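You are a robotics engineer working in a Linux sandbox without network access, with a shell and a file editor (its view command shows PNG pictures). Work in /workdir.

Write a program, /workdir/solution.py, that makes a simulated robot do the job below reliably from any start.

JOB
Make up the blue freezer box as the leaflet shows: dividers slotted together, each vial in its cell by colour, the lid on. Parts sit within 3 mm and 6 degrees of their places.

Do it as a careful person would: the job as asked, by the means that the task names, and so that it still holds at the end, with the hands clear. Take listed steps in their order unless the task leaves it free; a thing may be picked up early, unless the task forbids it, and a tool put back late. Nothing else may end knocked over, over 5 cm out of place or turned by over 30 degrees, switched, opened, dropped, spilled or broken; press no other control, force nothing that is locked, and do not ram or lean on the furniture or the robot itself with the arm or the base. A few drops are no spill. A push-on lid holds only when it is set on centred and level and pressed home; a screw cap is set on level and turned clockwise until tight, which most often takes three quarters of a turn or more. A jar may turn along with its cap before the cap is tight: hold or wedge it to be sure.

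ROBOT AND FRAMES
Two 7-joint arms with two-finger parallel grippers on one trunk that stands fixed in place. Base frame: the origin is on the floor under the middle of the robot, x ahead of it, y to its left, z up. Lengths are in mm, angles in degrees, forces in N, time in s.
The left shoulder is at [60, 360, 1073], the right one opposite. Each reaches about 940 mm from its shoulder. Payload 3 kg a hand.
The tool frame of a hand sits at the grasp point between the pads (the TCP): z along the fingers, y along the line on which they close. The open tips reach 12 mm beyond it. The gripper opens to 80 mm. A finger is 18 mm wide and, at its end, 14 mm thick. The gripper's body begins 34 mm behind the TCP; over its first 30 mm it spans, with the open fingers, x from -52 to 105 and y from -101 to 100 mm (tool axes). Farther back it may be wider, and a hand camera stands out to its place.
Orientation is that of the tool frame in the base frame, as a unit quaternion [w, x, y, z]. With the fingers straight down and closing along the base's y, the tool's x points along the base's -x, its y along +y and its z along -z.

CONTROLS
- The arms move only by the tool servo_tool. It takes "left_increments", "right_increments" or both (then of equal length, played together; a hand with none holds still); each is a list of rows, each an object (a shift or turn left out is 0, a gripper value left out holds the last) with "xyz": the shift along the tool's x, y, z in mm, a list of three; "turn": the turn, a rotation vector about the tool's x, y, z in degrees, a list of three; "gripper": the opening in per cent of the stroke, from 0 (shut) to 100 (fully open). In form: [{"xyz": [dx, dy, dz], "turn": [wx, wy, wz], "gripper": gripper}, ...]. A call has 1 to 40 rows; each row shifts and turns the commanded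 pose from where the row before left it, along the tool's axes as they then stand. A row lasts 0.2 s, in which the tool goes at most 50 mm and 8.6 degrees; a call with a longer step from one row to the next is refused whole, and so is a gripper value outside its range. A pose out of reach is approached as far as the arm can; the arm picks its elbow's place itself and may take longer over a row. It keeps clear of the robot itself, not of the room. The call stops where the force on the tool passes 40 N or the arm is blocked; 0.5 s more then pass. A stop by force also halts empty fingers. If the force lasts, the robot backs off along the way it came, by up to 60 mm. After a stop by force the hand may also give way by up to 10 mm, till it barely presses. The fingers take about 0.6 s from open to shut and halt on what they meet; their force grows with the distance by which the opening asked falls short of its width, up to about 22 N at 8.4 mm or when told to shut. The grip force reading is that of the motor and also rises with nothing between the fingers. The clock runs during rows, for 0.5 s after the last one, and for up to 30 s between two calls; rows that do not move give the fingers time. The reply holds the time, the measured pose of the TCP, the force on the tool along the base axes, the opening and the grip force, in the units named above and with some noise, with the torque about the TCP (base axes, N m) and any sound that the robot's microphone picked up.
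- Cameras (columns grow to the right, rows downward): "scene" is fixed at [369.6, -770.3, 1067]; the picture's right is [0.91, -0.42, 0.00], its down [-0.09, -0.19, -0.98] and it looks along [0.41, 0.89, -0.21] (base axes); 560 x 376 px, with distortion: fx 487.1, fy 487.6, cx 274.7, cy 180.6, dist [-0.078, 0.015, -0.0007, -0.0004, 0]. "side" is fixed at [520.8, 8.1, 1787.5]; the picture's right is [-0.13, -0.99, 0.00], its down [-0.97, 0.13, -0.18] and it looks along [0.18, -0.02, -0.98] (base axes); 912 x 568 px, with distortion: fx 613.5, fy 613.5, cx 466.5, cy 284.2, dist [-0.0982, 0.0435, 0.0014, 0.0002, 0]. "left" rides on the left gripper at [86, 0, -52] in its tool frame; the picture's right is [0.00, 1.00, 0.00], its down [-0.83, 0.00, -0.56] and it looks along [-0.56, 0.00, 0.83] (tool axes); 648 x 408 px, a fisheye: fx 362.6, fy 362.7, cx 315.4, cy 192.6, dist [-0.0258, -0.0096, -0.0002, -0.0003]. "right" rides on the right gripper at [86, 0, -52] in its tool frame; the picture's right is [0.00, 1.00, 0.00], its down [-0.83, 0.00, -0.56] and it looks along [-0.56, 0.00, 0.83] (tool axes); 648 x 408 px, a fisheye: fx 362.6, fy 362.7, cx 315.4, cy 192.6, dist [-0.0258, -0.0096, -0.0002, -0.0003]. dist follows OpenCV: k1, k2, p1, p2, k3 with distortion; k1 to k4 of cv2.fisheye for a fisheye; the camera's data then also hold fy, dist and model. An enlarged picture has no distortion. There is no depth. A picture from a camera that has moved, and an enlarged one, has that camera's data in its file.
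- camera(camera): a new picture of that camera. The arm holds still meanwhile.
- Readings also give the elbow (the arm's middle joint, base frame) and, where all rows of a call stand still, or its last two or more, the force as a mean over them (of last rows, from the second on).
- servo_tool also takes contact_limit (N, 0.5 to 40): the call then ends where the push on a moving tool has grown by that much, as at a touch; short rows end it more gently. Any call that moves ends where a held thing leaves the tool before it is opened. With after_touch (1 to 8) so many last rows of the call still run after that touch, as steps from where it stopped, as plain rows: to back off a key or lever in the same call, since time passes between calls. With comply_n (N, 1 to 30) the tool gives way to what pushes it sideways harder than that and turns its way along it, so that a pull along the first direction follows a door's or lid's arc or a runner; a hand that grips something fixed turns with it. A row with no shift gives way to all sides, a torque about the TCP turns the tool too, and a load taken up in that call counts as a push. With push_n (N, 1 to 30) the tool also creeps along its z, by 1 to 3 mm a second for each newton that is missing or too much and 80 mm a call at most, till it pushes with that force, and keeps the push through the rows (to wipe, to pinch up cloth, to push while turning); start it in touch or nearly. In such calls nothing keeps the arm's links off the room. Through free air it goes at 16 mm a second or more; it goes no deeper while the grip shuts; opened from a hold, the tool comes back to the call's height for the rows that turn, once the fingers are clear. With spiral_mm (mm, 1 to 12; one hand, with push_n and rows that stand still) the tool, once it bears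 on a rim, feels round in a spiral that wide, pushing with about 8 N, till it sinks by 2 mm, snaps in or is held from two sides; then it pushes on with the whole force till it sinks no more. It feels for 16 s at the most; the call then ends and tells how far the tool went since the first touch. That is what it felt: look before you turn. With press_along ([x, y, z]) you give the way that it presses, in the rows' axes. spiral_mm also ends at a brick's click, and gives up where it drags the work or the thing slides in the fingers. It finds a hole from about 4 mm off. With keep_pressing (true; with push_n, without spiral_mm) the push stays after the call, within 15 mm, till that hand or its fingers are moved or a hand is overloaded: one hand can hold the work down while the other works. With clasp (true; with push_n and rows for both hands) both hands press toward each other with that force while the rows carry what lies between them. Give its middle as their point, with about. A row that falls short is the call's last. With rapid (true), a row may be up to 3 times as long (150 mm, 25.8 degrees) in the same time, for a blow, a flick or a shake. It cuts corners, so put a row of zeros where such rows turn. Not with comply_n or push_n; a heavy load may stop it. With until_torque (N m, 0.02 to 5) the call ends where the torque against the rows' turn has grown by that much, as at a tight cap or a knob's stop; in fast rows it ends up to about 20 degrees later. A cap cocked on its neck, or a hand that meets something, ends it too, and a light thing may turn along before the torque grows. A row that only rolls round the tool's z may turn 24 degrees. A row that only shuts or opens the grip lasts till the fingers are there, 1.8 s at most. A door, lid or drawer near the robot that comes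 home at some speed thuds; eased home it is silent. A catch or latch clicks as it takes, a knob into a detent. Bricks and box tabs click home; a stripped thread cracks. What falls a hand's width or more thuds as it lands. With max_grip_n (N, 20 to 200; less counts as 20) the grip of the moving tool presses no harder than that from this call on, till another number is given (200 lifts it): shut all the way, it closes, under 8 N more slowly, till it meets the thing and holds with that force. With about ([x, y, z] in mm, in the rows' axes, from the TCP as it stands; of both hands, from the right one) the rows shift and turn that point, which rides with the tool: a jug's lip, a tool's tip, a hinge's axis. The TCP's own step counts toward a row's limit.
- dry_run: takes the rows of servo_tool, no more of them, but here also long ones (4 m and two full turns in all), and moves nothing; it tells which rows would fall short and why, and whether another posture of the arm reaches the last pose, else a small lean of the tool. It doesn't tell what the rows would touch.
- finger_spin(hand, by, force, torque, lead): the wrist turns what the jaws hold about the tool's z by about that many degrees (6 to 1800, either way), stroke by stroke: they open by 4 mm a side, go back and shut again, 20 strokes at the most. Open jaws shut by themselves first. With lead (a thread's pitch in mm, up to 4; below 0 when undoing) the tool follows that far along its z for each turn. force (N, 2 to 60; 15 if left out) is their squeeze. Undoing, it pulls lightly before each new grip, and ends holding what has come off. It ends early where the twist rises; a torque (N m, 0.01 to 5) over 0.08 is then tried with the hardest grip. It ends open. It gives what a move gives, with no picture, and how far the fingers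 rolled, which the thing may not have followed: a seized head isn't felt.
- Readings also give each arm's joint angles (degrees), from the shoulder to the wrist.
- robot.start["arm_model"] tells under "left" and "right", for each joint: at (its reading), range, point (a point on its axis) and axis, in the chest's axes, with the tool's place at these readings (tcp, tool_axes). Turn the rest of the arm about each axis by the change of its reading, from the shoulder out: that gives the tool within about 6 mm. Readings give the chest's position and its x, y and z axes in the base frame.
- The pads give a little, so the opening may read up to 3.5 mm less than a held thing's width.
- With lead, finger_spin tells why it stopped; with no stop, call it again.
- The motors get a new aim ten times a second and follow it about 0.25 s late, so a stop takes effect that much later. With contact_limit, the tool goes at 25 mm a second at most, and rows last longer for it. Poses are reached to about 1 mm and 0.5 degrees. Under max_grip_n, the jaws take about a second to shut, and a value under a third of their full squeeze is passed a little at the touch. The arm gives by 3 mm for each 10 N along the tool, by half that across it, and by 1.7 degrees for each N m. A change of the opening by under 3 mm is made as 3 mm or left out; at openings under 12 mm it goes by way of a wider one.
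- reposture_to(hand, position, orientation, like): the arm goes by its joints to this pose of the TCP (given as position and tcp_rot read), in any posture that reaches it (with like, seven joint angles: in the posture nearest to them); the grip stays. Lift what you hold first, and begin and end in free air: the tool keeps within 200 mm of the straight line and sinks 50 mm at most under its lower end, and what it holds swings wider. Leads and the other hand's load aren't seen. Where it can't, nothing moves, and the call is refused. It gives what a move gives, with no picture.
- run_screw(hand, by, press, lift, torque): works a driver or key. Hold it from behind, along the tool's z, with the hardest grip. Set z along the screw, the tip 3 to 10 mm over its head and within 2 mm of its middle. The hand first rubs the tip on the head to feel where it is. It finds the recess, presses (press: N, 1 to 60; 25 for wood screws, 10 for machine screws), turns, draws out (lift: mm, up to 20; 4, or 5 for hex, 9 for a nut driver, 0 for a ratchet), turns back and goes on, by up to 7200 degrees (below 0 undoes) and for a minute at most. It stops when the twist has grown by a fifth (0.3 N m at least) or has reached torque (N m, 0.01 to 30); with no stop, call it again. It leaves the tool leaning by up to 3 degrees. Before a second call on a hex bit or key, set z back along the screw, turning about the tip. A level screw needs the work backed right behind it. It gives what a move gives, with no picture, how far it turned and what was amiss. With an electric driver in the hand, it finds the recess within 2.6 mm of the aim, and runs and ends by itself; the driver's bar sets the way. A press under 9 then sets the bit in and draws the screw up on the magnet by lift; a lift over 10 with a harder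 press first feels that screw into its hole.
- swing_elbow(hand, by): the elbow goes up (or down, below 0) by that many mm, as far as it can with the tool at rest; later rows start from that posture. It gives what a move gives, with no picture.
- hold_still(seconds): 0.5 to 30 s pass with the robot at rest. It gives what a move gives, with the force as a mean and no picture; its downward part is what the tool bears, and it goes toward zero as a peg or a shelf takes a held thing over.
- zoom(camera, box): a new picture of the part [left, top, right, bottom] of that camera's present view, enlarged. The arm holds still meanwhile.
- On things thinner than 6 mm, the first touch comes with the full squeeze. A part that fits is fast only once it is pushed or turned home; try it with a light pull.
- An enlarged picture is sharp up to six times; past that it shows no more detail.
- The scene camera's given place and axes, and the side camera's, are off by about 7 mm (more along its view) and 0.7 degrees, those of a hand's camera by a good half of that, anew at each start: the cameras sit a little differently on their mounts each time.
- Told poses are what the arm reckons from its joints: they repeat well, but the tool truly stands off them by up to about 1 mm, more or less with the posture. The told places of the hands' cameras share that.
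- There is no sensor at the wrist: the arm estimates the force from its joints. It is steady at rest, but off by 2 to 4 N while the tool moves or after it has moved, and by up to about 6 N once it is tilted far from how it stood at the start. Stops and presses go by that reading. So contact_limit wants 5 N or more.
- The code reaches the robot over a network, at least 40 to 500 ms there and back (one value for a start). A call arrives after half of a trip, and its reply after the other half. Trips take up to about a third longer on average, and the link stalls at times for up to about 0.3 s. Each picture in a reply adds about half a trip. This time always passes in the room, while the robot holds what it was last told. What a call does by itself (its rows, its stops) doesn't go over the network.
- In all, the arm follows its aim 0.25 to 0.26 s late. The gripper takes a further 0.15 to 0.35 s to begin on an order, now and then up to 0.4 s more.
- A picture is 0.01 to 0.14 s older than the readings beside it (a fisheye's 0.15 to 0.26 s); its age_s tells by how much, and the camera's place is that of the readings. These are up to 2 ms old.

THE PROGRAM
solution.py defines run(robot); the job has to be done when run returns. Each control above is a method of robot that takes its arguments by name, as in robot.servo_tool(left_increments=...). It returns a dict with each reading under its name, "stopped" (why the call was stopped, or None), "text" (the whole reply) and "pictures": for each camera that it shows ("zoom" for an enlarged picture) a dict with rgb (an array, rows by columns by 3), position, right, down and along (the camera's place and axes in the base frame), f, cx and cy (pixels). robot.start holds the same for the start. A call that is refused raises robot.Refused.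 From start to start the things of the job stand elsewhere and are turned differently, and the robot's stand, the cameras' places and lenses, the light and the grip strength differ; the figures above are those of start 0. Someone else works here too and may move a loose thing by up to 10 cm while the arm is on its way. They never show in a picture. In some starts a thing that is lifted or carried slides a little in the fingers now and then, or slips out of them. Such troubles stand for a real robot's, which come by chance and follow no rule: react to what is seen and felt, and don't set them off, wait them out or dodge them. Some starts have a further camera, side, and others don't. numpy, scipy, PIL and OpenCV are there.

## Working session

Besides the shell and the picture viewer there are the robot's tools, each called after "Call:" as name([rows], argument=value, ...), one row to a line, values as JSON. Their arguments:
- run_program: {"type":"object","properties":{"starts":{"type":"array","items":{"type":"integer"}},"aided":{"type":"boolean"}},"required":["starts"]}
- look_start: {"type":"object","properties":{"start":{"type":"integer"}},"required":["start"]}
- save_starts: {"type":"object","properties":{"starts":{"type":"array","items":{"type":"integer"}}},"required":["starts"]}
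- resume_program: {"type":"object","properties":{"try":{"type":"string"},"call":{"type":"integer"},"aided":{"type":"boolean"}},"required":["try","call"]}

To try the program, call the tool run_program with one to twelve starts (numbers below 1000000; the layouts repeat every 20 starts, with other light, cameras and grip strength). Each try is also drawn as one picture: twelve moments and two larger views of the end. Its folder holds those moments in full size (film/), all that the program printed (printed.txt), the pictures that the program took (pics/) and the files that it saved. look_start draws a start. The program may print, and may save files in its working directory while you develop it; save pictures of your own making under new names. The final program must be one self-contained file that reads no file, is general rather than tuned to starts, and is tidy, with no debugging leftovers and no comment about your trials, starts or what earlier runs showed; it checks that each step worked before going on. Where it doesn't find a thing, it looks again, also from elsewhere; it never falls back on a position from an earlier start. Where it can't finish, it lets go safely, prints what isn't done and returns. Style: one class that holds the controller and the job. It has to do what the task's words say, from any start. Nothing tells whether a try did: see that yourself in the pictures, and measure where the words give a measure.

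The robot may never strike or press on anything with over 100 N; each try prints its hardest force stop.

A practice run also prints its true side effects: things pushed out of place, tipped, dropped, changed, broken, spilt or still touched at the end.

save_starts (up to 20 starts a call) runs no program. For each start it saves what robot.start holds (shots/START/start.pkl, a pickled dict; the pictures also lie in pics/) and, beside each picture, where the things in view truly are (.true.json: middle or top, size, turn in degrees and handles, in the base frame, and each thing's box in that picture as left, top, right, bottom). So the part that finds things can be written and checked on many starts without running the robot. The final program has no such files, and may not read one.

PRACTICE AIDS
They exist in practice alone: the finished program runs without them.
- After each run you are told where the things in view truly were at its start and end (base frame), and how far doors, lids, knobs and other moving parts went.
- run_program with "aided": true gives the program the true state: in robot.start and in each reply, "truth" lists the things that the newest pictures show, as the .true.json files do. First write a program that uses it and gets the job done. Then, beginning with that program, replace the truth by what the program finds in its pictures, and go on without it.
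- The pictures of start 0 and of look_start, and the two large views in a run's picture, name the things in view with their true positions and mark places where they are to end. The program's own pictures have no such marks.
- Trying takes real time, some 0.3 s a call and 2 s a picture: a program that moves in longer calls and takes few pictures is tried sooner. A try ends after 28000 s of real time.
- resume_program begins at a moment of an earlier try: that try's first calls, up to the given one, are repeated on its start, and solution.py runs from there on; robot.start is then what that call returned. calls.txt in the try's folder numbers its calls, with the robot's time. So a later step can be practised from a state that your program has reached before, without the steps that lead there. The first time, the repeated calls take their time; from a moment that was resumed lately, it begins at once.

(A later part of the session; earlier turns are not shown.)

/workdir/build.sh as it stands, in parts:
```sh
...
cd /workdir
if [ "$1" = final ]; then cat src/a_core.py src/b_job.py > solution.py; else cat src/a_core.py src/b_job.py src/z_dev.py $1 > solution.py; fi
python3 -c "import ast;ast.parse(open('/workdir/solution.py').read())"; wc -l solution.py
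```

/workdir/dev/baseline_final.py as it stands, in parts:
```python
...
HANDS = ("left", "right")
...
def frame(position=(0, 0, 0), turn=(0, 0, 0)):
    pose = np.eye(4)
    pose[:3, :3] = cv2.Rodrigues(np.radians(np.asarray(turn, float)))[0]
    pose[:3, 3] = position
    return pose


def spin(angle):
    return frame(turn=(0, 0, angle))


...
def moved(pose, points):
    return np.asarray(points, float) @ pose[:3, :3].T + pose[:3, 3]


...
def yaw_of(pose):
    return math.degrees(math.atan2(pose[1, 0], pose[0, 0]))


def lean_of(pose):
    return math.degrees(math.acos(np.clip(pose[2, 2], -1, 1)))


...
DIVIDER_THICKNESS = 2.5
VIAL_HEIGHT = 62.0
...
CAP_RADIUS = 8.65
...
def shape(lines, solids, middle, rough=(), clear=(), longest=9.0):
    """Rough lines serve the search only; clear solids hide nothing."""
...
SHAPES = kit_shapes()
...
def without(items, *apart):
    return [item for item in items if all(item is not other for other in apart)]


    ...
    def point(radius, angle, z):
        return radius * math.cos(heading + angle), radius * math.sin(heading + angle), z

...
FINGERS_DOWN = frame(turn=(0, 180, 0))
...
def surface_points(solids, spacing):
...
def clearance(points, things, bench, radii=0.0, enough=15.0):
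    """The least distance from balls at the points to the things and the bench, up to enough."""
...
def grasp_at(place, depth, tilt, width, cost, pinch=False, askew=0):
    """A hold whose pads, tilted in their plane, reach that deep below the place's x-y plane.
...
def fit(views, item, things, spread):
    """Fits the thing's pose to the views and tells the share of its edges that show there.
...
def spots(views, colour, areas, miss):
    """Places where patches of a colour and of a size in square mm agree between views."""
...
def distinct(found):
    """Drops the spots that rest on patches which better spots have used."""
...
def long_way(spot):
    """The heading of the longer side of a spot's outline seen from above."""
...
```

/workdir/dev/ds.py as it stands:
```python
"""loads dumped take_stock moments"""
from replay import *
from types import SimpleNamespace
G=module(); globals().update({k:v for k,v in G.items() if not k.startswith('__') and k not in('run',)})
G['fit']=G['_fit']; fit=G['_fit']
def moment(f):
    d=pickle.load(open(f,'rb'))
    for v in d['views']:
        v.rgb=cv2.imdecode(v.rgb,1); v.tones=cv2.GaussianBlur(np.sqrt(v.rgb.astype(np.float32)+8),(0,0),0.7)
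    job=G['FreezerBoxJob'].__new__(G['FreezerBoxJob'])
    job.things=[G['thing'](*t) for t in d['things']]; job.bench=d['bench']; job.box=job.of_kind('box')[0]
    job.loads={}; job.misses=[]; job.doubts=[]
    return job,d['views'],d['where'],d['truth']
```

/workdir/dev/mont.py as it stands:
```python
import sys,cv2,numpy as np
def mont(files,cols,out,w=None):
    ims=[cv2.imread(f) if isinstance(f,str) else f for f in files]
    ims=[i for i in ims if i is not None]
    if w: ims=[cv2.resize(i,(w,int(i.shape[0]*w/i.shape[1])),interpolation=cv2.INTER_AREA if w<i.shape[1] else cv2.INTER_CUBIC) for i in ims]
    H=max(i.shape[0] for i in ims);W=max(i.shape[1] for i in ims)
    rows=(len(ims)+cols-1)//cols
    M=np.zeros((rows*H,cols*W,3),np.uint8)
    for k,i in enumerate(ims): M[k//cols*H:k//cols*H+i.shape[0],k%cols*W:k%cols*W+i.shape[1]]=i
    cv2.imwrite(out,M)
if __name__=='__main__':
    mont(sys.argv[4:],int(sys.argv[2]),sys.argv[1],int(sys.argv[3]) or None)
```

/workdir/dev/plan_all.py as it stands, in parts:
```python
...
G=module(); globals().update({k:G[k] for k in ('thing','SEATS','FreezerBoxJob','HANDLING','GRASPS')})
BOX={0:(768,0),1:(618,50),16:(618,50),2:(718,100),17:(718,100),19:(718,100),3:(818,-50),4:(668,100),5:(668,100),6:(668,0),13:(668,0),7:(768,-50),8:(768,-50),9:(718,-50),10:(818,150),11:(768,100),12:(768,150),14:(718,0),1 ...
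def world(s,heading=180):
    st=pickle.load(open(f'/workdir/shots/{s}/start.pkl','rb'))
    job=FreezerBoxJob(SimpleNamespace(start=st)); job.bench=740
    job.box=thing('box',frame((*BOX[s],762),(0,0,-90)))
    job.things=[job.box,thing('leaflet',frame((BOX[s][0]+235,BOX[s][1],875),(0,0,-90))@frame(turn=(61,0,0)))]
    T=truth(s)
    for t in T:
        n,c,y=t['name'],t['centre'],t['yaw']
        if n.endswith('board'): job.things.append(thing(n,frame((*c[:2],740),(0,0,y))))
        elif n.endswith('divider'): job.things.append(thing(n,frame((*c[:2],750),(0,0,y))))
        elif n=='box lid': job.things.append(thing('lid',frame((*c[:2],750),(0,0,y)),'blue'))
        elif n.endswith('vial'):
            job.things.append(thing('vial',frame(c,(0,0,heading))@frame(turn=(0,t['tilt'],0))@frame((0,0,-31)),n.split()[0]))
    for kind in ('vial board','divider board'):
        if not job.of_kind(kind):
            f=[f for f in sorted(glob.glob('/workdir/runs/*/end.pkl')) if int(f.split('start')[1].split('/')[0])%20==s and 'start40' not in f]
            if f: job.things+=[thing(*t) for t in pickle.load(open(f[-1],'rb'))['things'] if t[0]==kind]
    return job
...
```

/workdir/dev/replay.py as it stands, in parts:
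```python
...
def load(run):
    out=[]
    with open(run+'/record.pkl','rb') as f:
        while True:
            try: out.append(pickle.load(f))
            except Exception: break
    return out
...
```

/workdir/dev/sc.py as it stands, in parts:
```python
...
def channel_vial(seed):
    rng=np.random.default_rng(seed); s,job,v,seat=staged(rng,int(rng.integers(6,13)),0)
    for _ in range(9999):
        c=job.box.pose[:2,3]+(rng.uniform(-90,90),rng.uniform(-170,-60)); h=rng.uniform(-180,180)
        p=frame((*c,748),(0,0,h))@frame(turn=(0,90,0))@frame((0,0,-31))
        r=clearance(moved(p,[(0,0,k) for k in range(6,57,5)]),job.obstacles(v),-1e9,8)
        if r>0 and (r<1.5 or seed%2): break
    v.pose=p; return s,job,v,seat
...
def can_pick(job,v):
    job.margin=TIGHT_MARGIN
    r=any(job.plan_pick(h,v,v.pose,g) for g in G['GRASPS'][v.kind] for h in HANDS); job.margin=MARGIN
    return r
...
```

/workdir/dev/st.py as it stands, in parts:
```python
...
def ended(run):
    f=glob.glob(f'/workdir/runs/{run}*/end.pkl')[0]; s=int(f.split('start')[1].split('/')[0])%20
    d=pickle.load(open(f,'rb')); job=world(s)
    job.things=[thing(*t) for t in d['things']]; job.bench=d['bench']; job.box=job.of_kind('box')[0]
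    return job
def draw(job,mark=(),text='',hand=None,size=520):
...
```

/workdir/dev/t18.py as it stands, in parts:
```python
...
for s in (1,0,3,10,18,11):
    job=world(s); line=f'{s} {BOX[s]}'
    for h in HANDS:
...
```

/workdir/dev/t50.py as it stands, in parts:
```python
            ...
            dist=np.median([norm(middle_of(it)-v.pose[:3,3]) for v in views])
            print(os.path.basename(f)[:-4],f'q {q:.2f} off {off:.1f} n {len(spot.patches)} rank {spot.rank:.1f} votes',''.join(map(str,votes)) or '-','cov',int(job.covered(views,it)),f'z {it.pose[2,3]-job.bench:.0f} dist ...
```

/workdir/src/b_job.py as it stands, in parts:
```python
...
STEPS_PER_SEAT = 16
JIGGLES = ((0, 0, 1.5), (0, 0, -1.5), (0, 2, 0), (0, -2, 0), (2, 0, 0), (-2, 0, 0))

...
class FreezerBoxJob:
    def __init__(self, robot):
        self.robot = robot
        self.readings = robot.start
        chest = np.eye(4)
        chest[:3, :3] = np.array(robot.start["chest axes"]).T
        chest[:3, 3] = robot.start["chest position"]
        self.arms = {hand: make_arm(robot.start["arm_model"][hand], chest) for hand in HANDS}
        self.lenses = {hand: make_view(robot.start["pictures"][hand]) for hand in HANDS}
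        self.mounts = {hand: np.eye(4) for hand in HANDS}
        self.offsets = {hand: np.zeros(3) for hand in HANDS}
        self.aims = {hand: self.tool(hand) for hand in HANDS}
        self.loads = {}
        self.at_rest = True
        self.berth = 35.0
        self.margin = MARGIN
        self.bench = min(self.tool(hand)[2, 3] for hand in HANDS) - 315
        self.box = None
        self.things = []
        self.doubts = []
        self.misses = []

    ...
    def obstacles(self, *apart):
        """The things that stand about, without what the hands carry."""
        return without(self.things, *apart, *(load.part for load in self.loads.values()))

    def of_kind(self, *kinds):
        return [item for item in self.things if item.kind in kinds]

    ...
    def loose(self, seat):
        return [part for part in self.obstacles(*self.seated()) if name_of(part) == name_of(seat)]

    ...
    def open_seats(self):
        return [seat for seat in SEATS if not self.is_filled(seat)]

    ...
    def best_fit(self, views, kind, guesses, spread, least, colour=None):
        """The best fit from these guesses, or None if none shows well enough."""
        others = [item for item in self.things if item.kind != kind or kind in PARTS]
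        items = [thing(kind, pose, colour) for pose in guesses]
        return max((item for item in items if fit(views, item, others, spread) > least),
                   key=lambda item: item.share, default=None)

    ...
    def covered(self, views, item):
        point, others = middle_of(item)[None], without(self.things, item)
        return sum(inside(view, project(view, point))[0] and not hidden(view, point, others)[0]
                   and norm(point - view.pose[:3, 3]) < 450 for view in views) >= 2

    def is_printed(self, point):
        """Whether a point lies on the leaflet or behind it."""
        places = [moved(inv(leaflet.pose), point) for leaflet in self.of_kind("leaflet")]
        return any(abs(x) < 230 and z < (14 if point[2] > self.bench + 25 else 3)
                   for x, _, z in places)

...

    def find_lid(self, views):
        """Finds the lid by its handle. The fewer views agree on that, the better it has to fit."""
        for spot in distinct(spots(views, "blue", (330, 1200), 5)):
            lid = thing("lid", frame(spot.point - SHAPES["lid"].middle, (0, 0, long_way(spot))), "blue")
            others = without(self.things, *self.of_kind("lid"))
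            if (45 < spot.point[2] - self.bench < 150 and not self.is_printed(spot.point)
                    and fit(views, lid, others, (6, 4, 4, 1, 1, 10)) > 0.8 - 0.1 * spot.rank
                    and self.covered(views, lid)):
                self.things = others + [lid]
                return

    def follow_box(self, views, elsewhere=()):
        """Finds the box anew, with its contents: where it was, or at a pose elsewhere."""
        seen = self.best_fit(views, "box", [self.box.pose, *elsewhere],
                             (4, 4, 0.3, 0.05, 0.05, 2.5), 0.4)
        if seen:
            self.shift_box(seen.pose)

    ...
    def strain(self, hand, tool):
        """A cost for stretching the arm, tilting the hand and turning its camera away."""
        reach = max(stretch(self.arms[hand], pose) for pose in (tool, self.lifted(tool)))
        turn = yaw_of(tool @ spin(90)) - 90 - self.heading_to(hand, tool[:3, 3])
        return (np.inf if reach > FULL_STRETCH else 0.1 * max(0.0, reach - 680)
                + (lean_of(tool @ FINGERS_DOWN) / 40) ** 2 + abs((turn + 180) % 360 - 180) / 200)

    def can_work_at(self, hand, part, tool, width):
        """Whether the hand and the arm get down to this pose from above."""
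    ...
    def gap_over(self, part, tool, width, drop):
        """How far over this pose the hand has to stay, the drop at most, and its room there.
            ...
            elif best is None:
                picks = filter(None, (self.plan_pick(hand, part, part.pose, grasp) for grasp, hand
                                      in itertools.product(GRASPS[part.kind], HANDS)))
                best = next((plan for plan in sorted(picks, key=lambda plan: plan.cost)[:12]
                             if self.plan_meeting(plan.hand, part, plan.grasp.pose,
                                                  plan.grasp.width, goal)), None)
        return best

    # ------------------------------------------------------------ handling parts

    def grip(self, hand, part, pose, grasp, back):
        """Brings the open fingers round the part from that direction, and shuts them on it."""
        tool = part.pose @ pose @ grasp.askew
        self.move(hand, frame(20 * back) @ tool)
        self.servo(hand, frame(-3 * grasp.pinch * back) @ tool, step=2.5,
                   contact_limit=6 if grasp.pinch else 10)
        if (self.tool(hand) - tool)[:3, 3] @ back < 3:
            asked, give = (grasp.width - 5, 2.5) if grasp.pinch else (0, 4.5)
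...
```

```bash
cd /workdir/dev; python3 - <<'EOF'
from ds import *
from mont import mont
job,views,where,T=moment('/workdir/runs/025_start106/stock695.pkl')
print([ (s.point.round(),round(s.rank,1)) for s in distinct(spots(views,'blue',(330,1200),5))])
mont([cv2.resize((255*(v.rgb/255.)**.7).astype(np.uint8)[...,::-1],None,fx=1.2,fy=1.2) for v in views],2,'/tmp/m.png')
EOF
ls ../runs/015_start2[0-9] | head -30; sed -n 1,60p exp_drop.py
```

```text
[(array([ 671., -119.,  825.]), np.float64(3.8)), (array([ 875., -148.,  796.]), np.float64(2.0)), (array([ 767., -165.,  915.]), np.float64(1.9)), (array([957.,  31., 735.]), np.float64(1.8)), (array([ 867., -103.,  803.]), np.float64(1.8)), (array([738.,  89., 598.]), np.float64(1.7)), (array([540.,  26., 934.]), np.float64(1.7))]
../runs/015_start20:
calls.txt
drop0.pkl
drop1.pkl
drop2.pkl
drop3.pkl
drop4.pkl
drop5.pkl
film
film.png
log.txt
pics
printed.txt
record.pkl
solution.py

../runs/015_start21:
calls.txt
drop0.pkl
drop1.pkl
drop2.pkl
drop3.pkl
drop4.pkl
drop5.pkl
drop6.pkl
film
film.png
log.txt
pics
printed.txt


def _main(job):
    job.survey()
    rng = np.random.default_rng(int(abs(job.box.pose[0, 3] * 1000)) % 100000)
    n = 0
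    for kind in ("long divider", "short divider", "long divider", "short divider", "vial", "vial", "lid"):
        try:
            seats = [s for s in SEATS if s.kind == kind and job.loose(s)]
            seat = seats[rng.integers(len(seats))]
            goal = job.box.pose @ seat.pose
            plan = job.plan_fetch(job.loose(seat), goal)
            job.pick(plan)
            hand, part = plan.hand, plan.part
            job.rise(hand)
            target = job.overhead(hand, plan.put.tool if hasattr(plan, "put") else frame(goal[:3, 3]) @ frame(turn=turn_of(job.aims[hand])))
            share = float(np.clip(rng.uniform(-0.1, 1.05), 0, 1))
            way = inv(job.aims[hand]) @ target
            start = job.aims[hand]
            job.make_room(hand, [target])
            job.move(hand, start @ share_of(way, max(0, share - 0.15)))
            step = share_of(inv(job.aims[hand]) @ start @ share_of(way, share + 0.1 * (share > 0)), 1 / 5)
            rows = [{"xyz": step[:3, 3].tolist(), "turn": turn_of(step).tolist(), "gripper": (plan.grasp.width + 8) / 0.8} for _ in range(5)]
            del job.loads[hand]
            job.command("servo_tool", **{hand + "_increments": rows})
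            job.aims[hand] = job.tool(hand)
            part.pose = job.tool(hand) @ inv(plan.grasp.pose)
            job.forget(part)
            job.things = [t for t in job.things]
            views = job.look_round(job.doubts.pop())
            truth = job.robot.camera(camera="scene").get("truth")
            slim = [SimpleNamespace(**{**vars(v), "tones": None, "rgb": cv2.imencode(".png", v.rgb)[1]}) for v in views]
            _pickle.dump(dict(kind=kind, colour=part.colour, share=share, views=slim, truth=truth, bench=job.bench, where=middle_of(part),
                              things=[(t.kind, t.pose, t.colour) for t in job.things]), open(f"drop{n}.pkl", "wb"))
            n += 1
            print("dropped", kind, round(share, 2))
        except Exception as e:
            print("failed", kind, repr(e)[:80])
            for hand in list(job.loads):
                job.release(hand)
```

View /tmp/m.png

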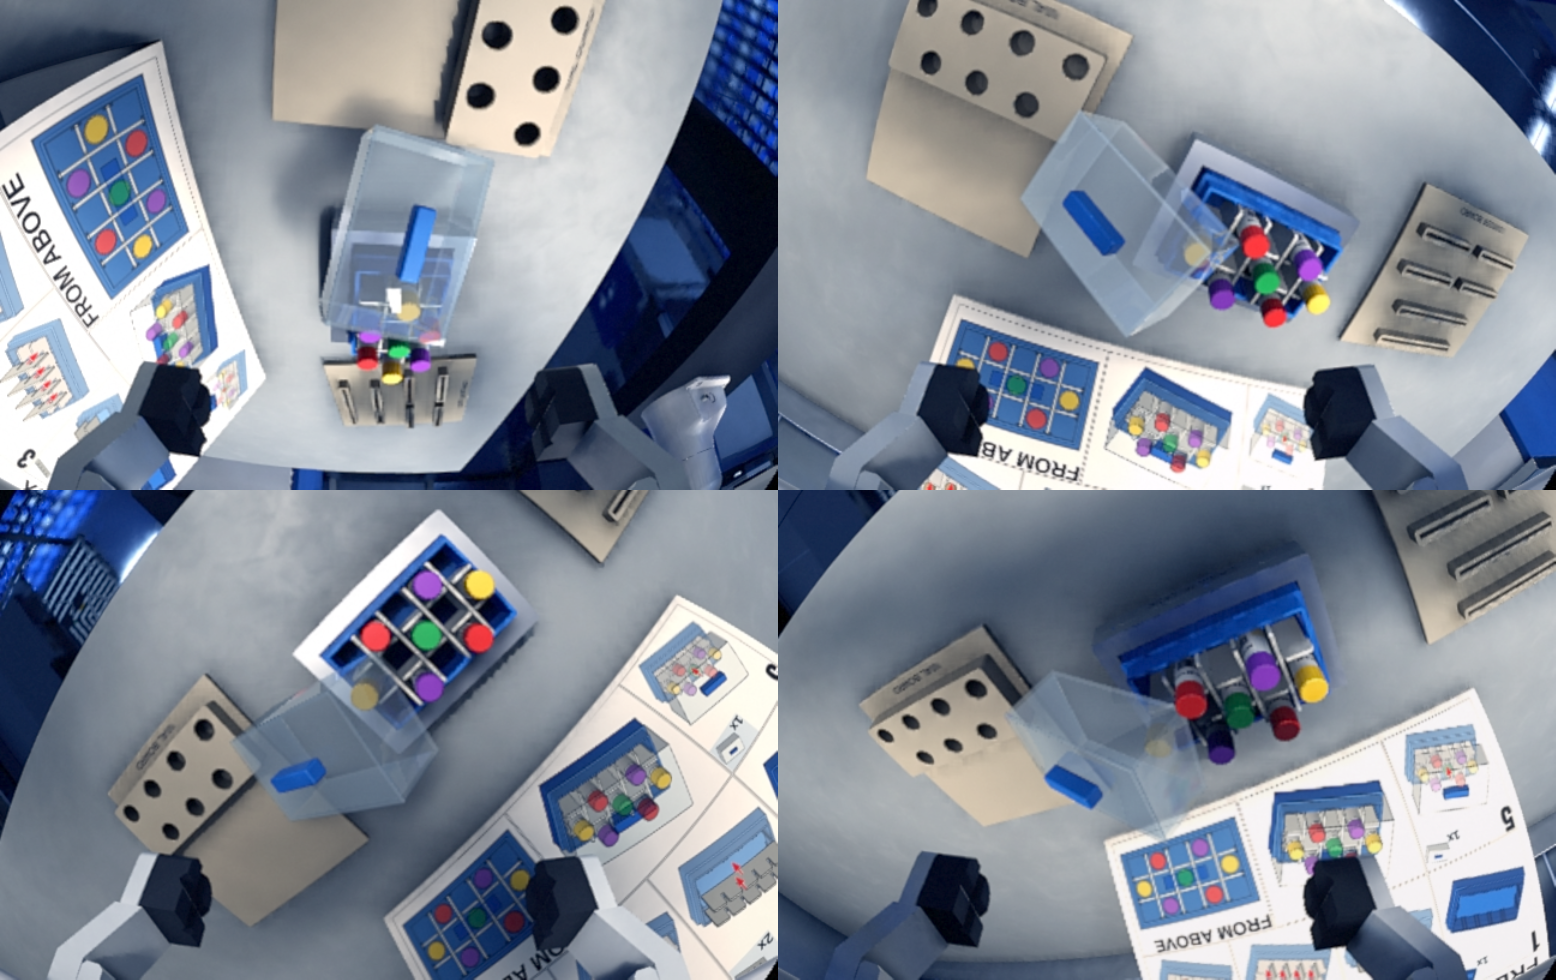

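```bash
cd /workdir; cp src/b_job.py /tmp/b_before_drag.py; python3 - <<'EOF'
p='src/b_job.py'; s=open(p).read()
old=s[s.index("    def find_lid(self, views):"):s.index("    def follow_box(self")]
new='''    def find_lid(self, views):
        """Finds the lid by its handle. The fewer views agree on that, the better it has to fit."""
        for spot in distinct(spots(views, "blue", (330, 1200), 5)):
            if 45 < spot.point[2] - self.bench < 150 and not self.is_printed(spot.point):
                guesses = [frame(spot.point, (0, 0, long_way(spot))) @ frame(turn=(*tilt, 0))
                           @ frame(-SHAPES["lid"].middle) for tilt in LID_TILTS]
                lid = self.best_fit(views, "lid", guesses[:len(guesses) if spot.rank > 2.5 else 1],
                                    (6, 4, 4, 12, 12, 10), 0.8 - 0.1 * spot.rank, "blue")
                if lid and self.covered(views, lid):
                    self.things = without(self.things, *self.of_kind("lid")) + [lid]
                    return

'''
s=s.replace(old,new)
s=s.replace('''JIGGLES = (''','''LID_TILTS = list(itertools.product((0, -22, 22), (0, -20, 20, -40, 40)))
JIGGLES = (''')
open(p,'w').write(s)
EOF
cd dev; cat > t57.py <<'EOF'
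from ds import *
import time
fs=[f for f in sorted(glob.glob('/workdir/runs/015*/drop*.pkl')) if pickle.load(open(f,'rb'))['kind']=='lid']+glob.glob('/workdir/runs/025_start106/stock695.pkl')+glob.glob('/workdir/runs/025_start106/stock708.pkl')+glob.glob('/workdir/runs/025_start100/stock680.pkl')
for f in fs:
    job,views,where,T=moment(f)
    for v in views: v.hands=getattr(v,'hands',[])
    job.things=without(job.things,*job.of_kind('lid'))
    t=time.time(); job.find_lid(views); L=job.of_kind('lid')
    tr=[(x['centre'],x.get('tilt')) for x in (T or []) if 'lid' in x['name']]
    print(f[-25:],tr,[(moved(l.pose,(0,0,33)).round(1).tolist(),round(lean_of(l.pose),1),round(l.share,2)) for l in L],f'{time.time()-t:.0f}s',flush=True)
EOF
python3 t57.py
```

```text
uns/015_start21/drop6.pkl [([756.0, -163.0, 773.0], 180)] [] 0s
uns/015_start22/drop6.pkl [([757.0, -112.0, 783.0], 0)] [([757.5, -112.3, 782.9], 1.6, np.float64(0.63))] 6s
uns/015_start25/drop6.pkl [([700.0, -109.0, 783.0], 0)] [([699.0, -109.3, 782.3], 0.5, np.float64(0.73))] 5s
uns/015_start26/drop6.pkl [([708.0, -234.0, 783.0], 0)] [([707.0, -236.6, 784.0], 0.7, np.float64(0.54))] 5s
uns/015_start27/drop6.pkl [([801.0, -290.0, 783.0], 0)] [([801.2, -290.6, 782.7], 0.5, np.float64(0.67))] 5s
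uns/015_start29/drop2.pkl [([702.0, -138.0, 804.0], 30)] [([701.3, -138.6, 804.0], 30.4, np.float64(0.73))] 5s
uns/015_start32/drop4.pkl [([884.0, -132.0, 773.0], 157)] [] 0s
uns/015_start34/drop2.pkl [([832.0, -164.0, 773.0], 157)] [] 0s
uns/015_start35/drop6.pkl [([696.0, -174.0, 783.0], 0)] [([695.0, -175.3, 783.1], 0.7, np.float64(0.71))] 4s
uns/015_start37/drop2.pkl [([762.0, -104.0, 783.0], 0)] [([761.3, -105.8, 783.6], 2.2, np.float64(0.62))] 4s
025_start106/stock695.pkl [([674.0, -104.0, 804.0], 36)] [([673.1, -103.8, 804.4], 36.9, np.float64(0.68))] 6s
025_start106/stock708.pkl [([674.0, -104.0, 804.0], 36)] [] 5s
025_start100/stock680.pkl [([791.0, -132.0, 792.0], 9)] [([789.9, -131.6, 794.1], 9.2, np.float64(0.68))] 6s
```

```bash
cd /workdir/dev; cat > t58.py <<'EOF'
from ds import *
import time
fs=[f for f in sorted(glob.glob('/workdir/runs/015*/drop*.pkl')) if pickle.load(open(f,'rb'))['kind']=='lid']+glob.glob('/workdir/runs/025_start106/stock695.pkl')+glob.glob('/workdir/runs/025_start106/stock7[0-4]*.pkl')+glob.glob('/workdir/runs/025_start100/stock680.pkl')+sorted(glob.glob('/workdir/ds/**/*.pkl',recursive=True))[::3]
for f in fs[int(sys.argv[1])::2]:
    job,views,where,T=moment(f)
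    for v in views: v.hands=getattr(v,'hands',[])
    job.things=without(job.things,*job.of_kind('lid'))
    tr=[(x['centre'],x.get('tilt')) for x in (T or []) if 'lid' in x['name']]
    for spot in distinct(spots(views, "blue", (330, 1200), 5)):
        if 45 < spot.point[2] - job.bench < 150 and not job.is_printed(spot.point):
            guesses = [frame(spot.point, (0, 0, long_way(spot))) @ frame(turn=(*tilt, 0)) @ frame(-SHAPES["lid"].middle) for tilt in LID_TILTS]
            a=job.best_fit(views,'lid',guesses[:1],(6,4,4,1,1,10),0); b=job.best_fit(views,'lid',guesses,(6,4,4,12,12,10),0)
            d=lambda l:(round(min([norm(moved(l.pose,(0,0,33))-c) for c,_ in tr]+[999]),1),round(lean_of(l.pose),1),round(float(l.share),2)) if l else None
            print(f[-22:],[t for _,t in tr][:1],f'rank {spot.rank:.1f}',*map(lambda x:str(d(x)).replace('np.float64',''),(a,b)),flush=True)
EOF
(python3 t58.py 0 > /tmp/a.txt 2>&1 &  python3 t58.py 1 > /tmp/b.txt 2>&1; wait); cat /tmp/a.txt /tmp/b.txt
```

```text
/015_start21/drop6.pkl [180] rank 1.8 ((107.3), 0.1, 0.47) ((103.1), 21.1, 0.52)
/015_start25/drop6.pkl [0] rank 3.9 ((1.3), 0.5, 0.73) ((1.3), 0.5, 0.73)
/015_start27/drop6.pkl [0] rank 3.9 ((0.7), 0.3, 0.67) ((0.7), 0.5, 0.67)
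/015_start35/drop6.pkl [0] rank 3.9 ((1.7), 0.3, 0.7) ((1.7), 0.7, 0.71)
_start106/stock695.pkl [36] rank 3.8 ((16.7), 0.2, 0.29) ((1.0), 36.9, 0.68)
_start106/stock721.pkl [36] rank 3.9 ((15.2), 0.0, 0.38) ((2.3), 37.5, 0.7)
_start106/stock721.pkl [36] rank 1.5 ((127.4), 0.2, 0.31) ((112.5), 43.8, 0.36)
_start106/stock708.pkl [36] rank 2.8 ((20.4), 0.2, 0.32) ((1.5), 35.3, 0.47)
r/ds/018_start61_0.pkl [0] rank 2.0 ((3.6), 0.7, 0.72) ((4.5), 1.4, 0.74)
r/ds/018_start64_0.pkl [0] rank 1.6 ((258.8), 0.1, 0.35) ((238.8), 49.7, 0.43)
r/ds/018_start90_0.pkl [0] rank 1.4 ((348.5), 0.1, 0.27) ((351.3), 50.2, 0.35)
r/ds/019_start41_0.pkl [0] rank 1.9 ((7.2), 0.5, 0.74) ((7.4), 0.8, 0.74)
r/ds/019_start65_0.pkl [0] rank 2.3 ((222.3), 0.2, 0.38) ((218.3), 18.2, 0.51)
r/ds/021_start38_0.pkl [0] rank 1.5 ((301.9), 0.2, 0.29) ((290.4), 44.2, 0.36)
r/ds/024_start59_0.pkl [0] rank 1.9 ((1.5), 0.3, 0.85) ((1.6), 0.5, 0.86)
/ds/025_start104_0.pkl [0] rank 2.0 ((232.5), 0.7, 0.31) ((245.0), 27.5, 0.43)
/ds/025_start112_0.pkl [0] rank 1.9 ((255.4), 0.3, 0.38) ((256.0), 22.9, 0.47)
/ds/025_start112_0.pkl [0] rank 1.6 ((351.9), 0.2, 0.32) ((363.8), 31.9, 0.41)
/ds/025_start112_0.pkl [0] rank 1.6 ((363.4), 0.3, 0.4) ((372.7), 33.9, 0.48)
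/ds/027_start123_0.pkl [0] rank 2.0 ((440.3), 0.0, 0.19) ((451.6), 20.6, 0.21)
/ds/027_start123_0.pkl [0] rank 2.0 ((271.7), 0.1, 0.49) ((281.1), 23.5, 0.52)
/ds/027_start150_0.pkl [0] rank 1.6 ((338.2), 0.1, 0.28) ((349.2), 35.1, 0.36)
/ds/027_start208_0.pkl [0] rank 2.6 ((247.9), 0.0, 0.28) ((227.8), 52.9, 0.4)
/015_start22/drop6.pkl [0] rank 3.8 ((0.5), 1.1, 0.62) ((0.6), 1.6, 0.63)
/015_start26/drop6.pkl [0] rank 3.6 ((2.9), 0.4, 0.54) ((3.0), 0.7, 0.54)
/015_start29/drop2.pkl [30] rank 3.0 ((14.1), 0.5, 0.32) ((0.9), 30.4, 0.73)
/015_start37/drop2.pkl [0] rank 3.9 ((2.1), 0.2, 0.63) ((2.0), 2.2, 0.62)
_start106/stock734.pkl [36] rank 2.7 ((19.4), 0.1, 0.29) ((4.0), 32.6, 0.34)
_start106/stock747.pkl [36] rank 3.9 ((14.9), 0.7, 0.37) ((2.1), 37.3, 0.73)
_start100/stock680.pkl [9] rank 3.9 ((4.0), 1.2, 0.47) ((2.4), 9.2, 0.68)
r/ds/018_start62_1.pkl [0] rank 3.8 ((0.7), 0.4, 0.7) ((1.0), 1.1, 0.7)
r/ds/018_start70_1.pkl [0] rank 3.9 ((2.5), 0.4, 0.74) ((2.7), 1.2, 0.74)
r/ds/018_start78_1.pkl [0] rank 3.9 ((1.7), 0.3, 0.65) ((0.8), 0.7, 0.66)
r/ds/018_start78_1.pkl [0] rank 1.5 ((205.8), 0.2, 0.35) ((190.6), 51.1, 0.43)
r/ds/018_start95_1.pkl [0] rank 3.9 ((1.9), 0.2, 0.7) ((1.7), 0.8, 0.71)
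r/ds/019_start31_1.pkl [0] rank 3.9 ((1.4), 0.4, 0.73) ((1.3), 0.7, 0.74)
r/ds/019_start61_1.pkl [0] rank 3.9 ((1.3), 0.5, 0.69) ((1.3), 0.7, 0.69)
r/ds/019_start77_1.pkl [0] rank 3.9 ((1.6), 0.4, 0.74) ((1.6), 0.7, 0.74)
r/ds/019_start86_1.pkl [0] rank 3.9 ((1.3), 0.6, 0.7) ((1.1), 0.9, 0.71)
r/ds/021_start24_1.pkl [0] rank 3.9 ((1.4), 0.6, 0.68) ((1.6), 1.5, 0.68)
r/ds/021_start33_1.pkl [0] rank 3.8 ((0.4), 0.4, 0.75) ((0.5), 0.8, 0.75)
r/ds/021_start39_1.pkl [0] rank 3.8 ((1.3), 0.3, 0.67) ((1.4), 0.5, 0.67)
r/ds/021_start48_1.pkl [0] rank 3.9 ((1.0), 0.3, 0.71) ((1.1), 0.8, 0.71)
r/ds/024_start24_1.pkl [0] rank 3.9 ((1.3), 0.5, 0.68) ((1.5), 1.3, 0.69)
r/ds/024_start52_1.pkl [0] rank 3.8 ((1.3), 0.3, 0.62) ((1.4), 0.9, 0.62)
r/ds/024_start56_1.pkl [0] rank 3.9 ((1.2), 0.7, 0.61) ((1.5), 1.6, 0.61)
r/ds/024_start63_1.pkl [0] rank 3.8 ((1.5), 0.3, 0.65) ((1.7), 0.8, 0.66)
/ds/025_start101_1.pkl [0] rank 3.9 ((1.1), 0.5, 0.68) ((1.4), 1.1, 0.69)
/ds/025_start105_1.pkl [0] rank 3.8 ((0.9), 0.4, 0.64) ((1.0), 0.6, 0.64)
/ds/025_start109_1.pkl [0] rank 3.9 ((1.1), 0.1, 0.74) ((1.1), 0.2, 0.74)
/ds/025_start115_1.pkl [0] rank 3.9 ((1.4), 0.1, 0.75) ((1.2), 1.0, 0.75)
/ds/027_start130_1.pkl [0] rank 3.9 ((1.2), 0.6, 0.7) ((1.2), 1.2, 0.71)
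/ds/027_start170_1.pkl [0] rank 3.9 ((1.5), 0.3, 0.72) ((1.5), 0.3, 0.72)
/ds/027_start170_1.pkl [0] rank 1.6 ((272.4), 0.2, 0.32) ((257.8), 45.2, 0.39)
/ds/027_start210_1.pkl [0] rank 3.7 ((1.8), 0.1, 0.71) ((1.6), 1.2, 0.72)
```

```bash
cd /workdir; python3 - <<'EOF'
p='src/b_job.py'; s=open(p).read()
old=s[s.index("    def find_lid(self, views):"):s.index("    def follow_box(self")]
new='''    def fit_lid(self, views, handle):
        """The lid under a handle, level or tilted; or None.

        The fewer views agree on the handle, the better the lid has to fit.
        """
        guesses = [frame(handle.point, (0, 0, long_way(handle))) @ frame(turn=(roll, pitch, 0))
                   @ frame(-SHAPES["lid"].middle)
                   for roll in (0, -22, 22) for pitch in (0, -20, 20, -40, 40)]
        least = 0.8 - 0.1 * handle.rank
        return (self.best_fit(views, "lid", guesses[:1], (6, 4, 4, 1, 1, 10), least, "blue")
                or self.best_fit(views, "lid", guesses, (6, 4, 4, 12, 12, 10), least + 0.2, "blue"))

    def find_lid(self, views):
        known, self.things = self.things, without(self.things, *self.of_kind("lid"))
        lids = (self.fit_lid(views, spot) for spot in distinct(spots(views, "blue", (330, 1200), 5))
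                if 45 < spot.point[2] - self.bench < 150 and not self.is_printed(spot.point))
        lid = next((lid for lid in lids if lid and self.covered(views, lid)), None)
        self.things = self.things + [lid] if lid else known

'''
s=s.replace(old,new)
s=s.replace('''LID_TILTS = list(itertools.product((0, -22, 22), (0, -20, 20, -40, 40)))
''','')

# drag
s=s.replace('''    # ------------------------------------------------------------ handling parts
''','''    def drag_shifts(self, part, axis):
        """The shifts along which a part can slide freely, first those that end most in the open.

        A vial would roll away sideways, so it goes only about along its axis.
        """
        body, others = moved(part.pose, surface_points(part.shape.solids, 10)), self.obstacles(part)
        least, ranked = min(0, clearance(body, others, -np.inf)) - 1.5, []
        for turn in (-15, 0, 15, 165, 180, 195) if part.kind == "vial" else range(0, 360, 15):
            way = moved(spin(turn), (*axis[:2], 0)) / norm(axis[:2])
            for length in range(10, 200, 10):
                points = body + length * way
                room = clearance(points, others, -np.inf, enough=45)
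                if room < least or points[:, 0].min() < self.box.pose[0, 3] - 180:
                    break
                if length % 30 == 0:
                    ranked.append((room - 0.05 * length - 0.1 * length * way[0], length * way))
        return [shift for _, shift in sorted(ranked, key=lambda pair: -pair[0])]

    def plan_drag(self, part):
        """How shut fingertips can bear on a part and drag it out to where it can be gripped."""
        lengthwise, radius = (2, CAP_RADIUS) if part.kind == "vial" else (0, DIVIDER_THICKNESS)
        axis = part.pose[:3, lengthwise]
        corners = moved(part.pose, part.shape.corners)
        tip = FINGERS_DOWN @ frame((0, 0, -14 - radius))
        for shift in self.drag_shifts(part, axis)[:12]:
            lead = math.copysign(0.3 * np.ptp(corners @ axis), axis @ shift) * axis
            for share, tilt, turn, hand in itertools.product(
                    (1, 0, -1), (0, -15, 15, -30, 30), range(0, 360, 15), HANDS):
                tool = (frame(corners.mean(0) + share * lead, (0, 0, turn))
                        @ frame(turn=(0, tilt, 0)) @ tip)
                path = [frame(step) @ tool for step in np.linspace(0 * shift, shift, 7)]
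                if (all(self.strain(hand, pose) < 2 and self.gap_over(part, pose, 0, 0)[1] > 1
                        for pose in path)
                        and all(self.can_work_at(hand, part, pose, 0) for pose in path[::6])):
                    return SimpleNamespace(part=part, hand=hand, tool=tool, shift=shift)
        return None

    # ------------------------------------------------------------ handling parts
''')
open(p,'w').write(s)
EOF
cd dev; cat > t59.py <<'EOF'
from sc import *
def flatten(job,v):
    if v.kind=='vial' or abs(v.pose[2,2])<0.15 and v.pose[2,3]<745: return
    c=moved(v.pose,(0,0,20)); y=yaw_of(v.pose)
    for z in (741.3,751.3):
        p=frame((*c[:2],z),(0,0,y))@frame(turn=(90,0,0))@frame((0,0,-20))
        if clearance(moved(p,surface_points(v.shape.solids*(1,0,1),5)),job.obstacles(v),-1e9)>0.5: v.pose=p; return
def story(job,v,seat,tag,ims):
    out=[]; t=time.time()
    for k in range(3):
        if can_pick(job,v): out.append('PICK'); break
        p=job.plan_drag(v)
        if not p: out.append('NODRAG'); break
        out.append(f'{p.hand[0]}{lean_of(p.tool@FINGERS_DOWN):.0f}:{p.shift[:2].round().astype(int).tolist()}')
        if k==0: first=draw(job,[v],tag,hand=p.tool,size=400)
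        v.pose=frame(p.shift)@v.pose; flatten(job,v)
    if out!=['PICK']:
        print(tag,*out,f'{time.time()-t:.0f}s',flush=True)
        if out[-1]!='PICK': ims.append(draw(job,[v],tag+' '+' '.join(out),size=400))
ims=[]
if sys.argv[1]=='runs':
    for r in (104,107,115,110,105,101,112,118):
        job=ended(f'025_start{r}'); seat=job.open_seats()[0]; story(job,job.loose(seat)[0],seat,str(r),ims)
else:
    for seed in range(int(sys.argv[2]),int(sys.argv[3])):
        s,job,v,seat=globals()[sys.argv[1]](seed); story(job,v,seat,f'{seed}/{s}',ims)
if ims: mont(ims,4,f'/tmp/m_{sys.argv[1]}.png')
EOF
(timeout 550 python3 t59.py runs > /tmp/a.txt 2>&1 & timeout 550 python3 t59.py channel_vial 0 30 > /tmp/b.txt 2>&1; wait); cat /tmp/a.txt /tmp/b.txt
```

```text
104 l0:[132, 72] PICK 5s
107 l30:[93, 76] l30:[-5, 30] l30:[-114, 139] 4s
115 l0:[145, 38] PICK 8s
110 NODRAG 3s
105 NODRAG 8s
101 r0:[29, 8] PICK 4s
112 l15:[18, 24] l15:[-24, -18] l15:[24, 18] 8s
118 r15:[19, 24] PICK 2s
1/10 l15:[-120, 11] PICK 3s
3/1 l0:[-92, 77] PICK 3s
6/10 NODRAG 2s
7/12 NODRAG 3s
8/6 l0:[-52, 29] PICK 2s
9/17 NODRAG 5s
10/19 NODRAG 5s
16/11 NODRAG 2s
17/16 NODRAG 25s
19/8 NODRAG 2s
25/3 NODRAG 3s
26/9 r30:[-102, 64] PICK 2s
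```

```bash
cd /workdir/dev; cat > t60.py <<'EOF'
from sc import *
base=G['GRASPS']['vial']
ends=[grasp_at(frame((0,0,VIAL_HEIGHT/2),(0,90,0))@spin(turn),-3,tilt,VIAL_HEIGHT,7) for turn in (-90,90) for tilt in (-45,-30,-15,0,15,30,45)]
shallow=[grasp_at(frame((0,0,z),(0,s*90,0)),2.5,-s*tilt,2*r,c) for z,r,c in ((55,CAP_RADIUS,1),(35,8,2),(18,8,3),(8,8,3)) for s in (-1,1) for tilt in (-30,-15,0,15,30,45)]
ims=[]
for seed in map(int,sys.argv[1:]):
    s,job,v,seat=channel_vial(seed); r=[]
    for k,g in dict(ends=ends,shallow=shallow).items():
        G['GRASPS']['vial']=g
        if can_pick(job,v): r.append(k)
    G['GRASPS']['vial']=base
    keep=job.things; job.things=without(keep,*job.of_kind('lid'))
    if can_pick(job,v): r.append('NOLID')
    else:
        G['GRASPS']['vial']=ends+shallow
        if can_pick(job,v): r.append('NOLID+')
    job.things=keep; G['GRASPS']['vial']=base
    print(seed,'layout',s,r,flush=True); ims.append(draw(job,[v],f'{seed} {" ".join(r)}',size=500)[120:400,130:500].copy()); cv2.putText(ims[-1],f'{seed} {" ".join(r)}',(4,270),0,.5,(0,0,0),1,cv2.LINE_AA)
mont(ims,4,f'/tmp/m{sys.argv[1]}.png')
EOF
(python3 t60.py 1 3 6 7 8 9 10 16 17 19 25 26 > /tmp/a.txt 2>&1 &  python3 t60.py 30 32 33 34 36 38 40 41 44 45 46 47 49 > /tmp/b.txt 2>&1; wait); cat /tmp/a.txt /tmp/b.txt; python3 -c "
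import cv2,numpy as np
a,b=cv2.imread('/tmp/m1.png'),cv2.imread('/tmp/m30.png'); cv2.imwrite('/tmp/m.png',np.vstack([a,b]))"
```

```text
1 layout 10 ['ends', 'NOLID+']
3 layout 1 ['NOLID+']
6 layout 10 []
7 layout 12 ['NOLID']
8 layout 6 ['ends', 'NOLID+']
9 layout 17 []
10 layout 19 []
16 layout 11 ['NOLID']
17 layout 16 ['NOLID']
19 layout 8 ['NOLID']
25 layout 3 []
26 layout 9 ['shallow', 'NOLID']
30 layout 4 ['shallow', 'NOLID']
32 layout 3 ['NOLID']
33 layout 8 ['ends', 'NOLID']
34 layout 0 ['NOLID']
36 layout 3 ['NOLID+']
38 layout 9 ['NOLID']
40 layout 14 ['NOLID']
41 layout 19 ['NOLID+']
44 layout 2 ['NOLID']
45 layout 11 ['NOLID']
46 layout 18 []
47 layout 14 ['ends', 'NOLID']
49 layout 7 ['ends', 'NOLID']
```

View /tmp/m.png

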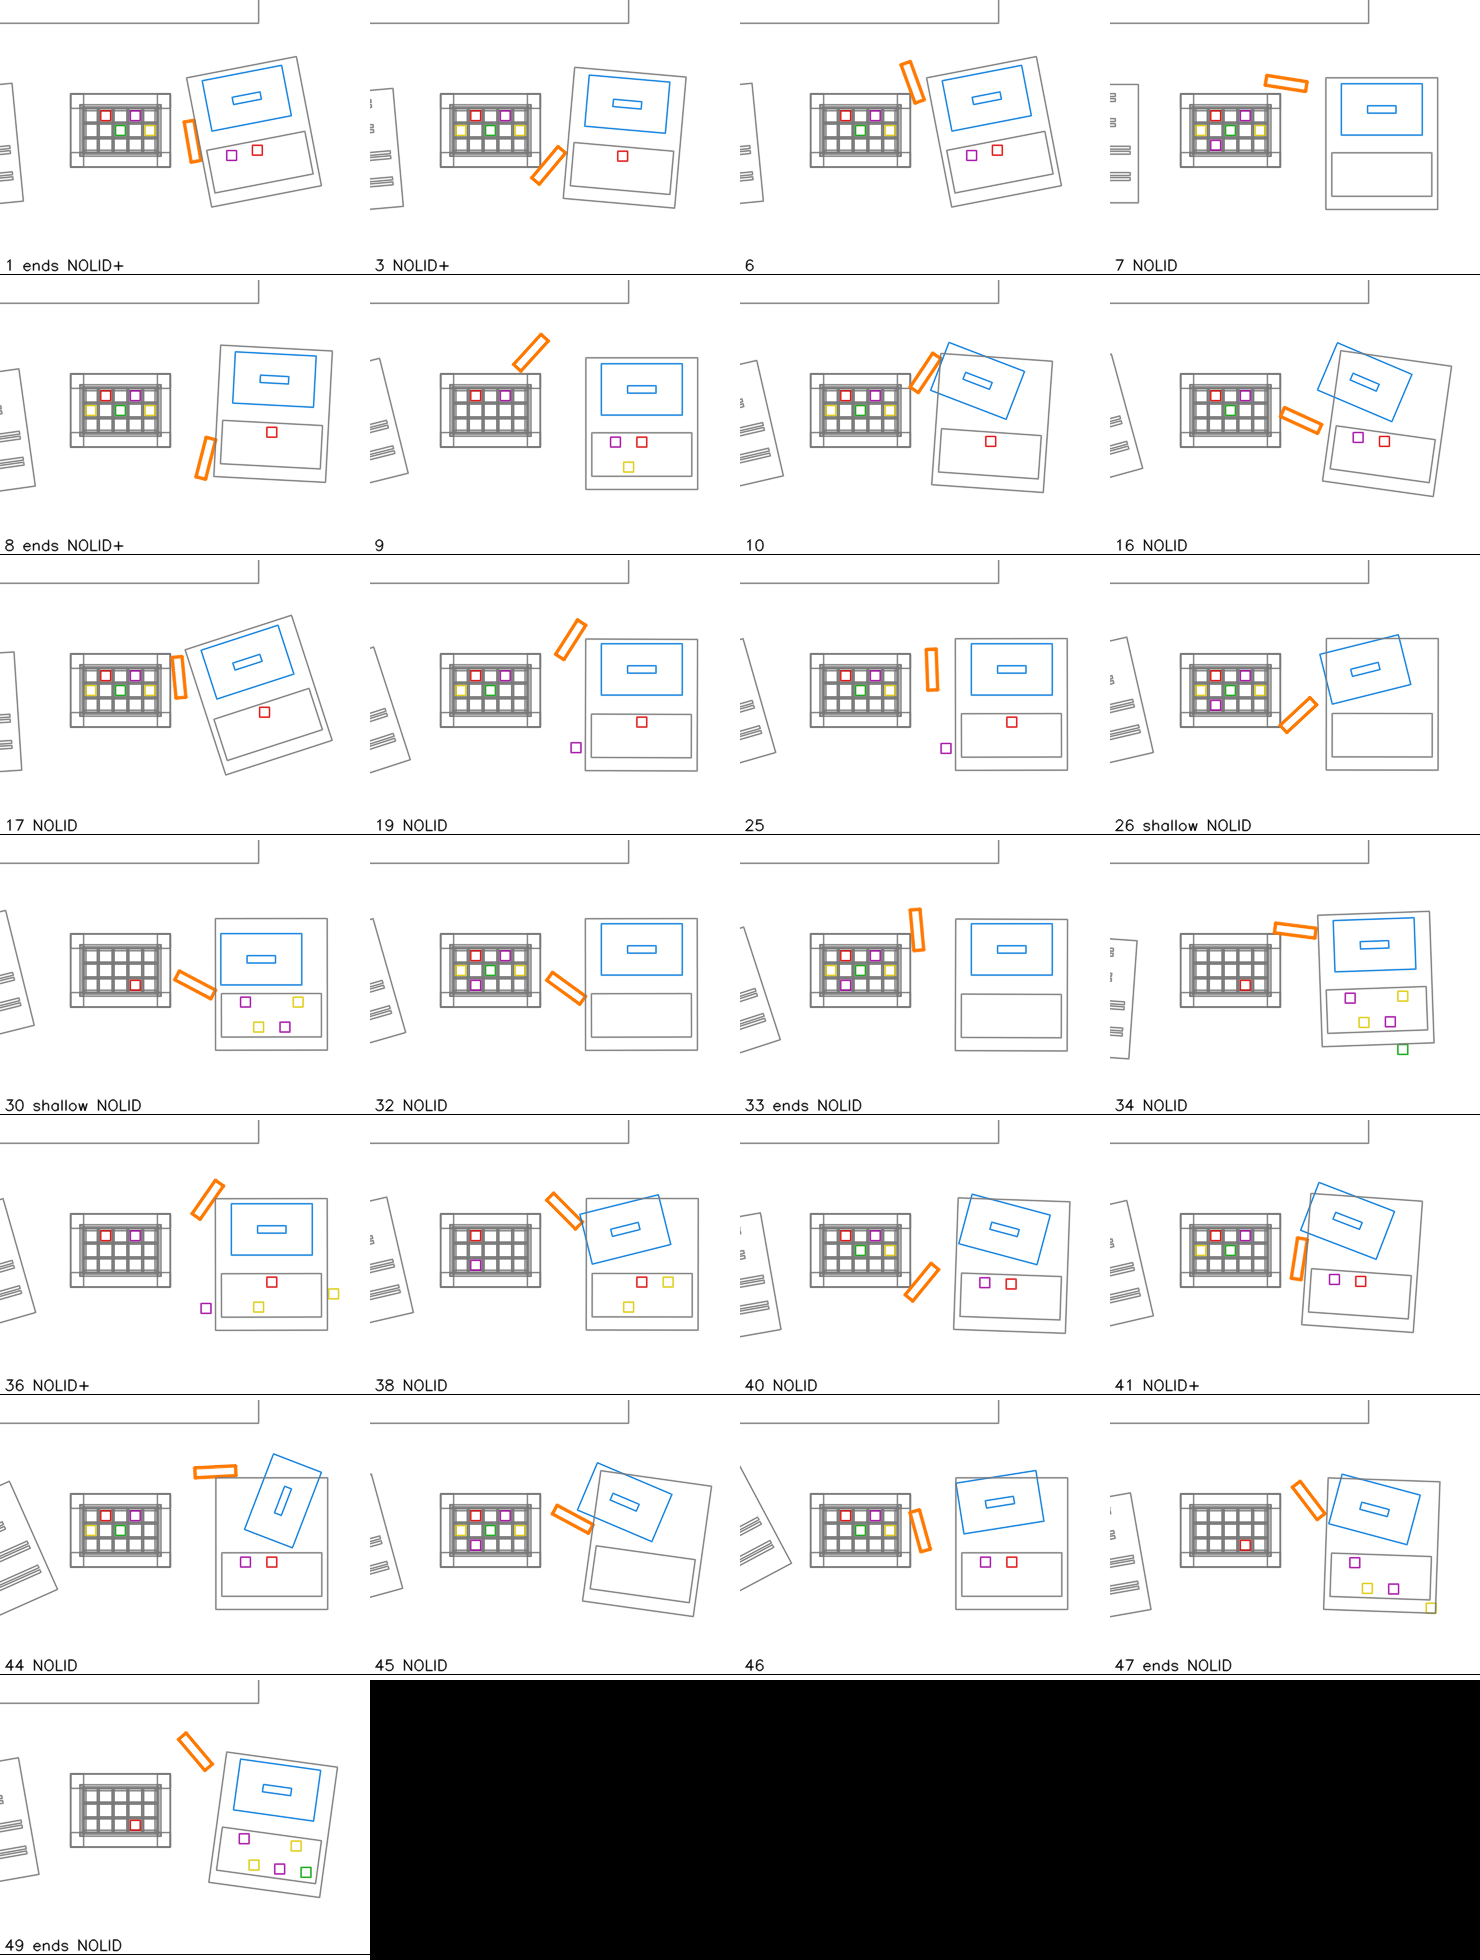

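```bash
cd /workdir/dev; cat > t61.py <<'EOF'
from plan_all import *
from mont import mont
ims=[]
for s in range(20):
    st=pickle.load(open(f'/workdir/shots/{s}/start.pkl','rb'))
    if 'side' not in st['pictures']: continue
    p=st['pictures']['side']; v=G['make_view'](p)
    X,Y=np.meshgrid(np.arange(450,-350,-3.),np.arange(900,-900,-3.),indexing='ij')
    P=np.stack([X+BOX[s][0],Y+BOX[s][1],0*X+740],-1)
    L=(P-v.pose[:3,3])@v.pose[:3,:3]; xy=L[...,:2]/L[...,2:]; r2=(xy**2).sum(-1,keepdims=True); k=p['dist']
    px=(xy*(1+k[0]*r2+k[1]*r2**2)*v.focal+v.centre).astype(np.float32)
    im=cv2.remap(v.rgb,px[...,0],px[...,1],1)[...,::-1].copy()
    for y in (-500,500): cv2.line(im,(int((900-y)/3),0),(int((900-y)/3),300),(0,255,0),1)
    cv2.putText(im,f'{s} {BOX[s]}',(4,16),0,.5,(0,255,255),1); ims.append(im)
mont(ims,3,'/tmp/m.png')
EOF
python3 t61.py
```

```text
(no output)
```

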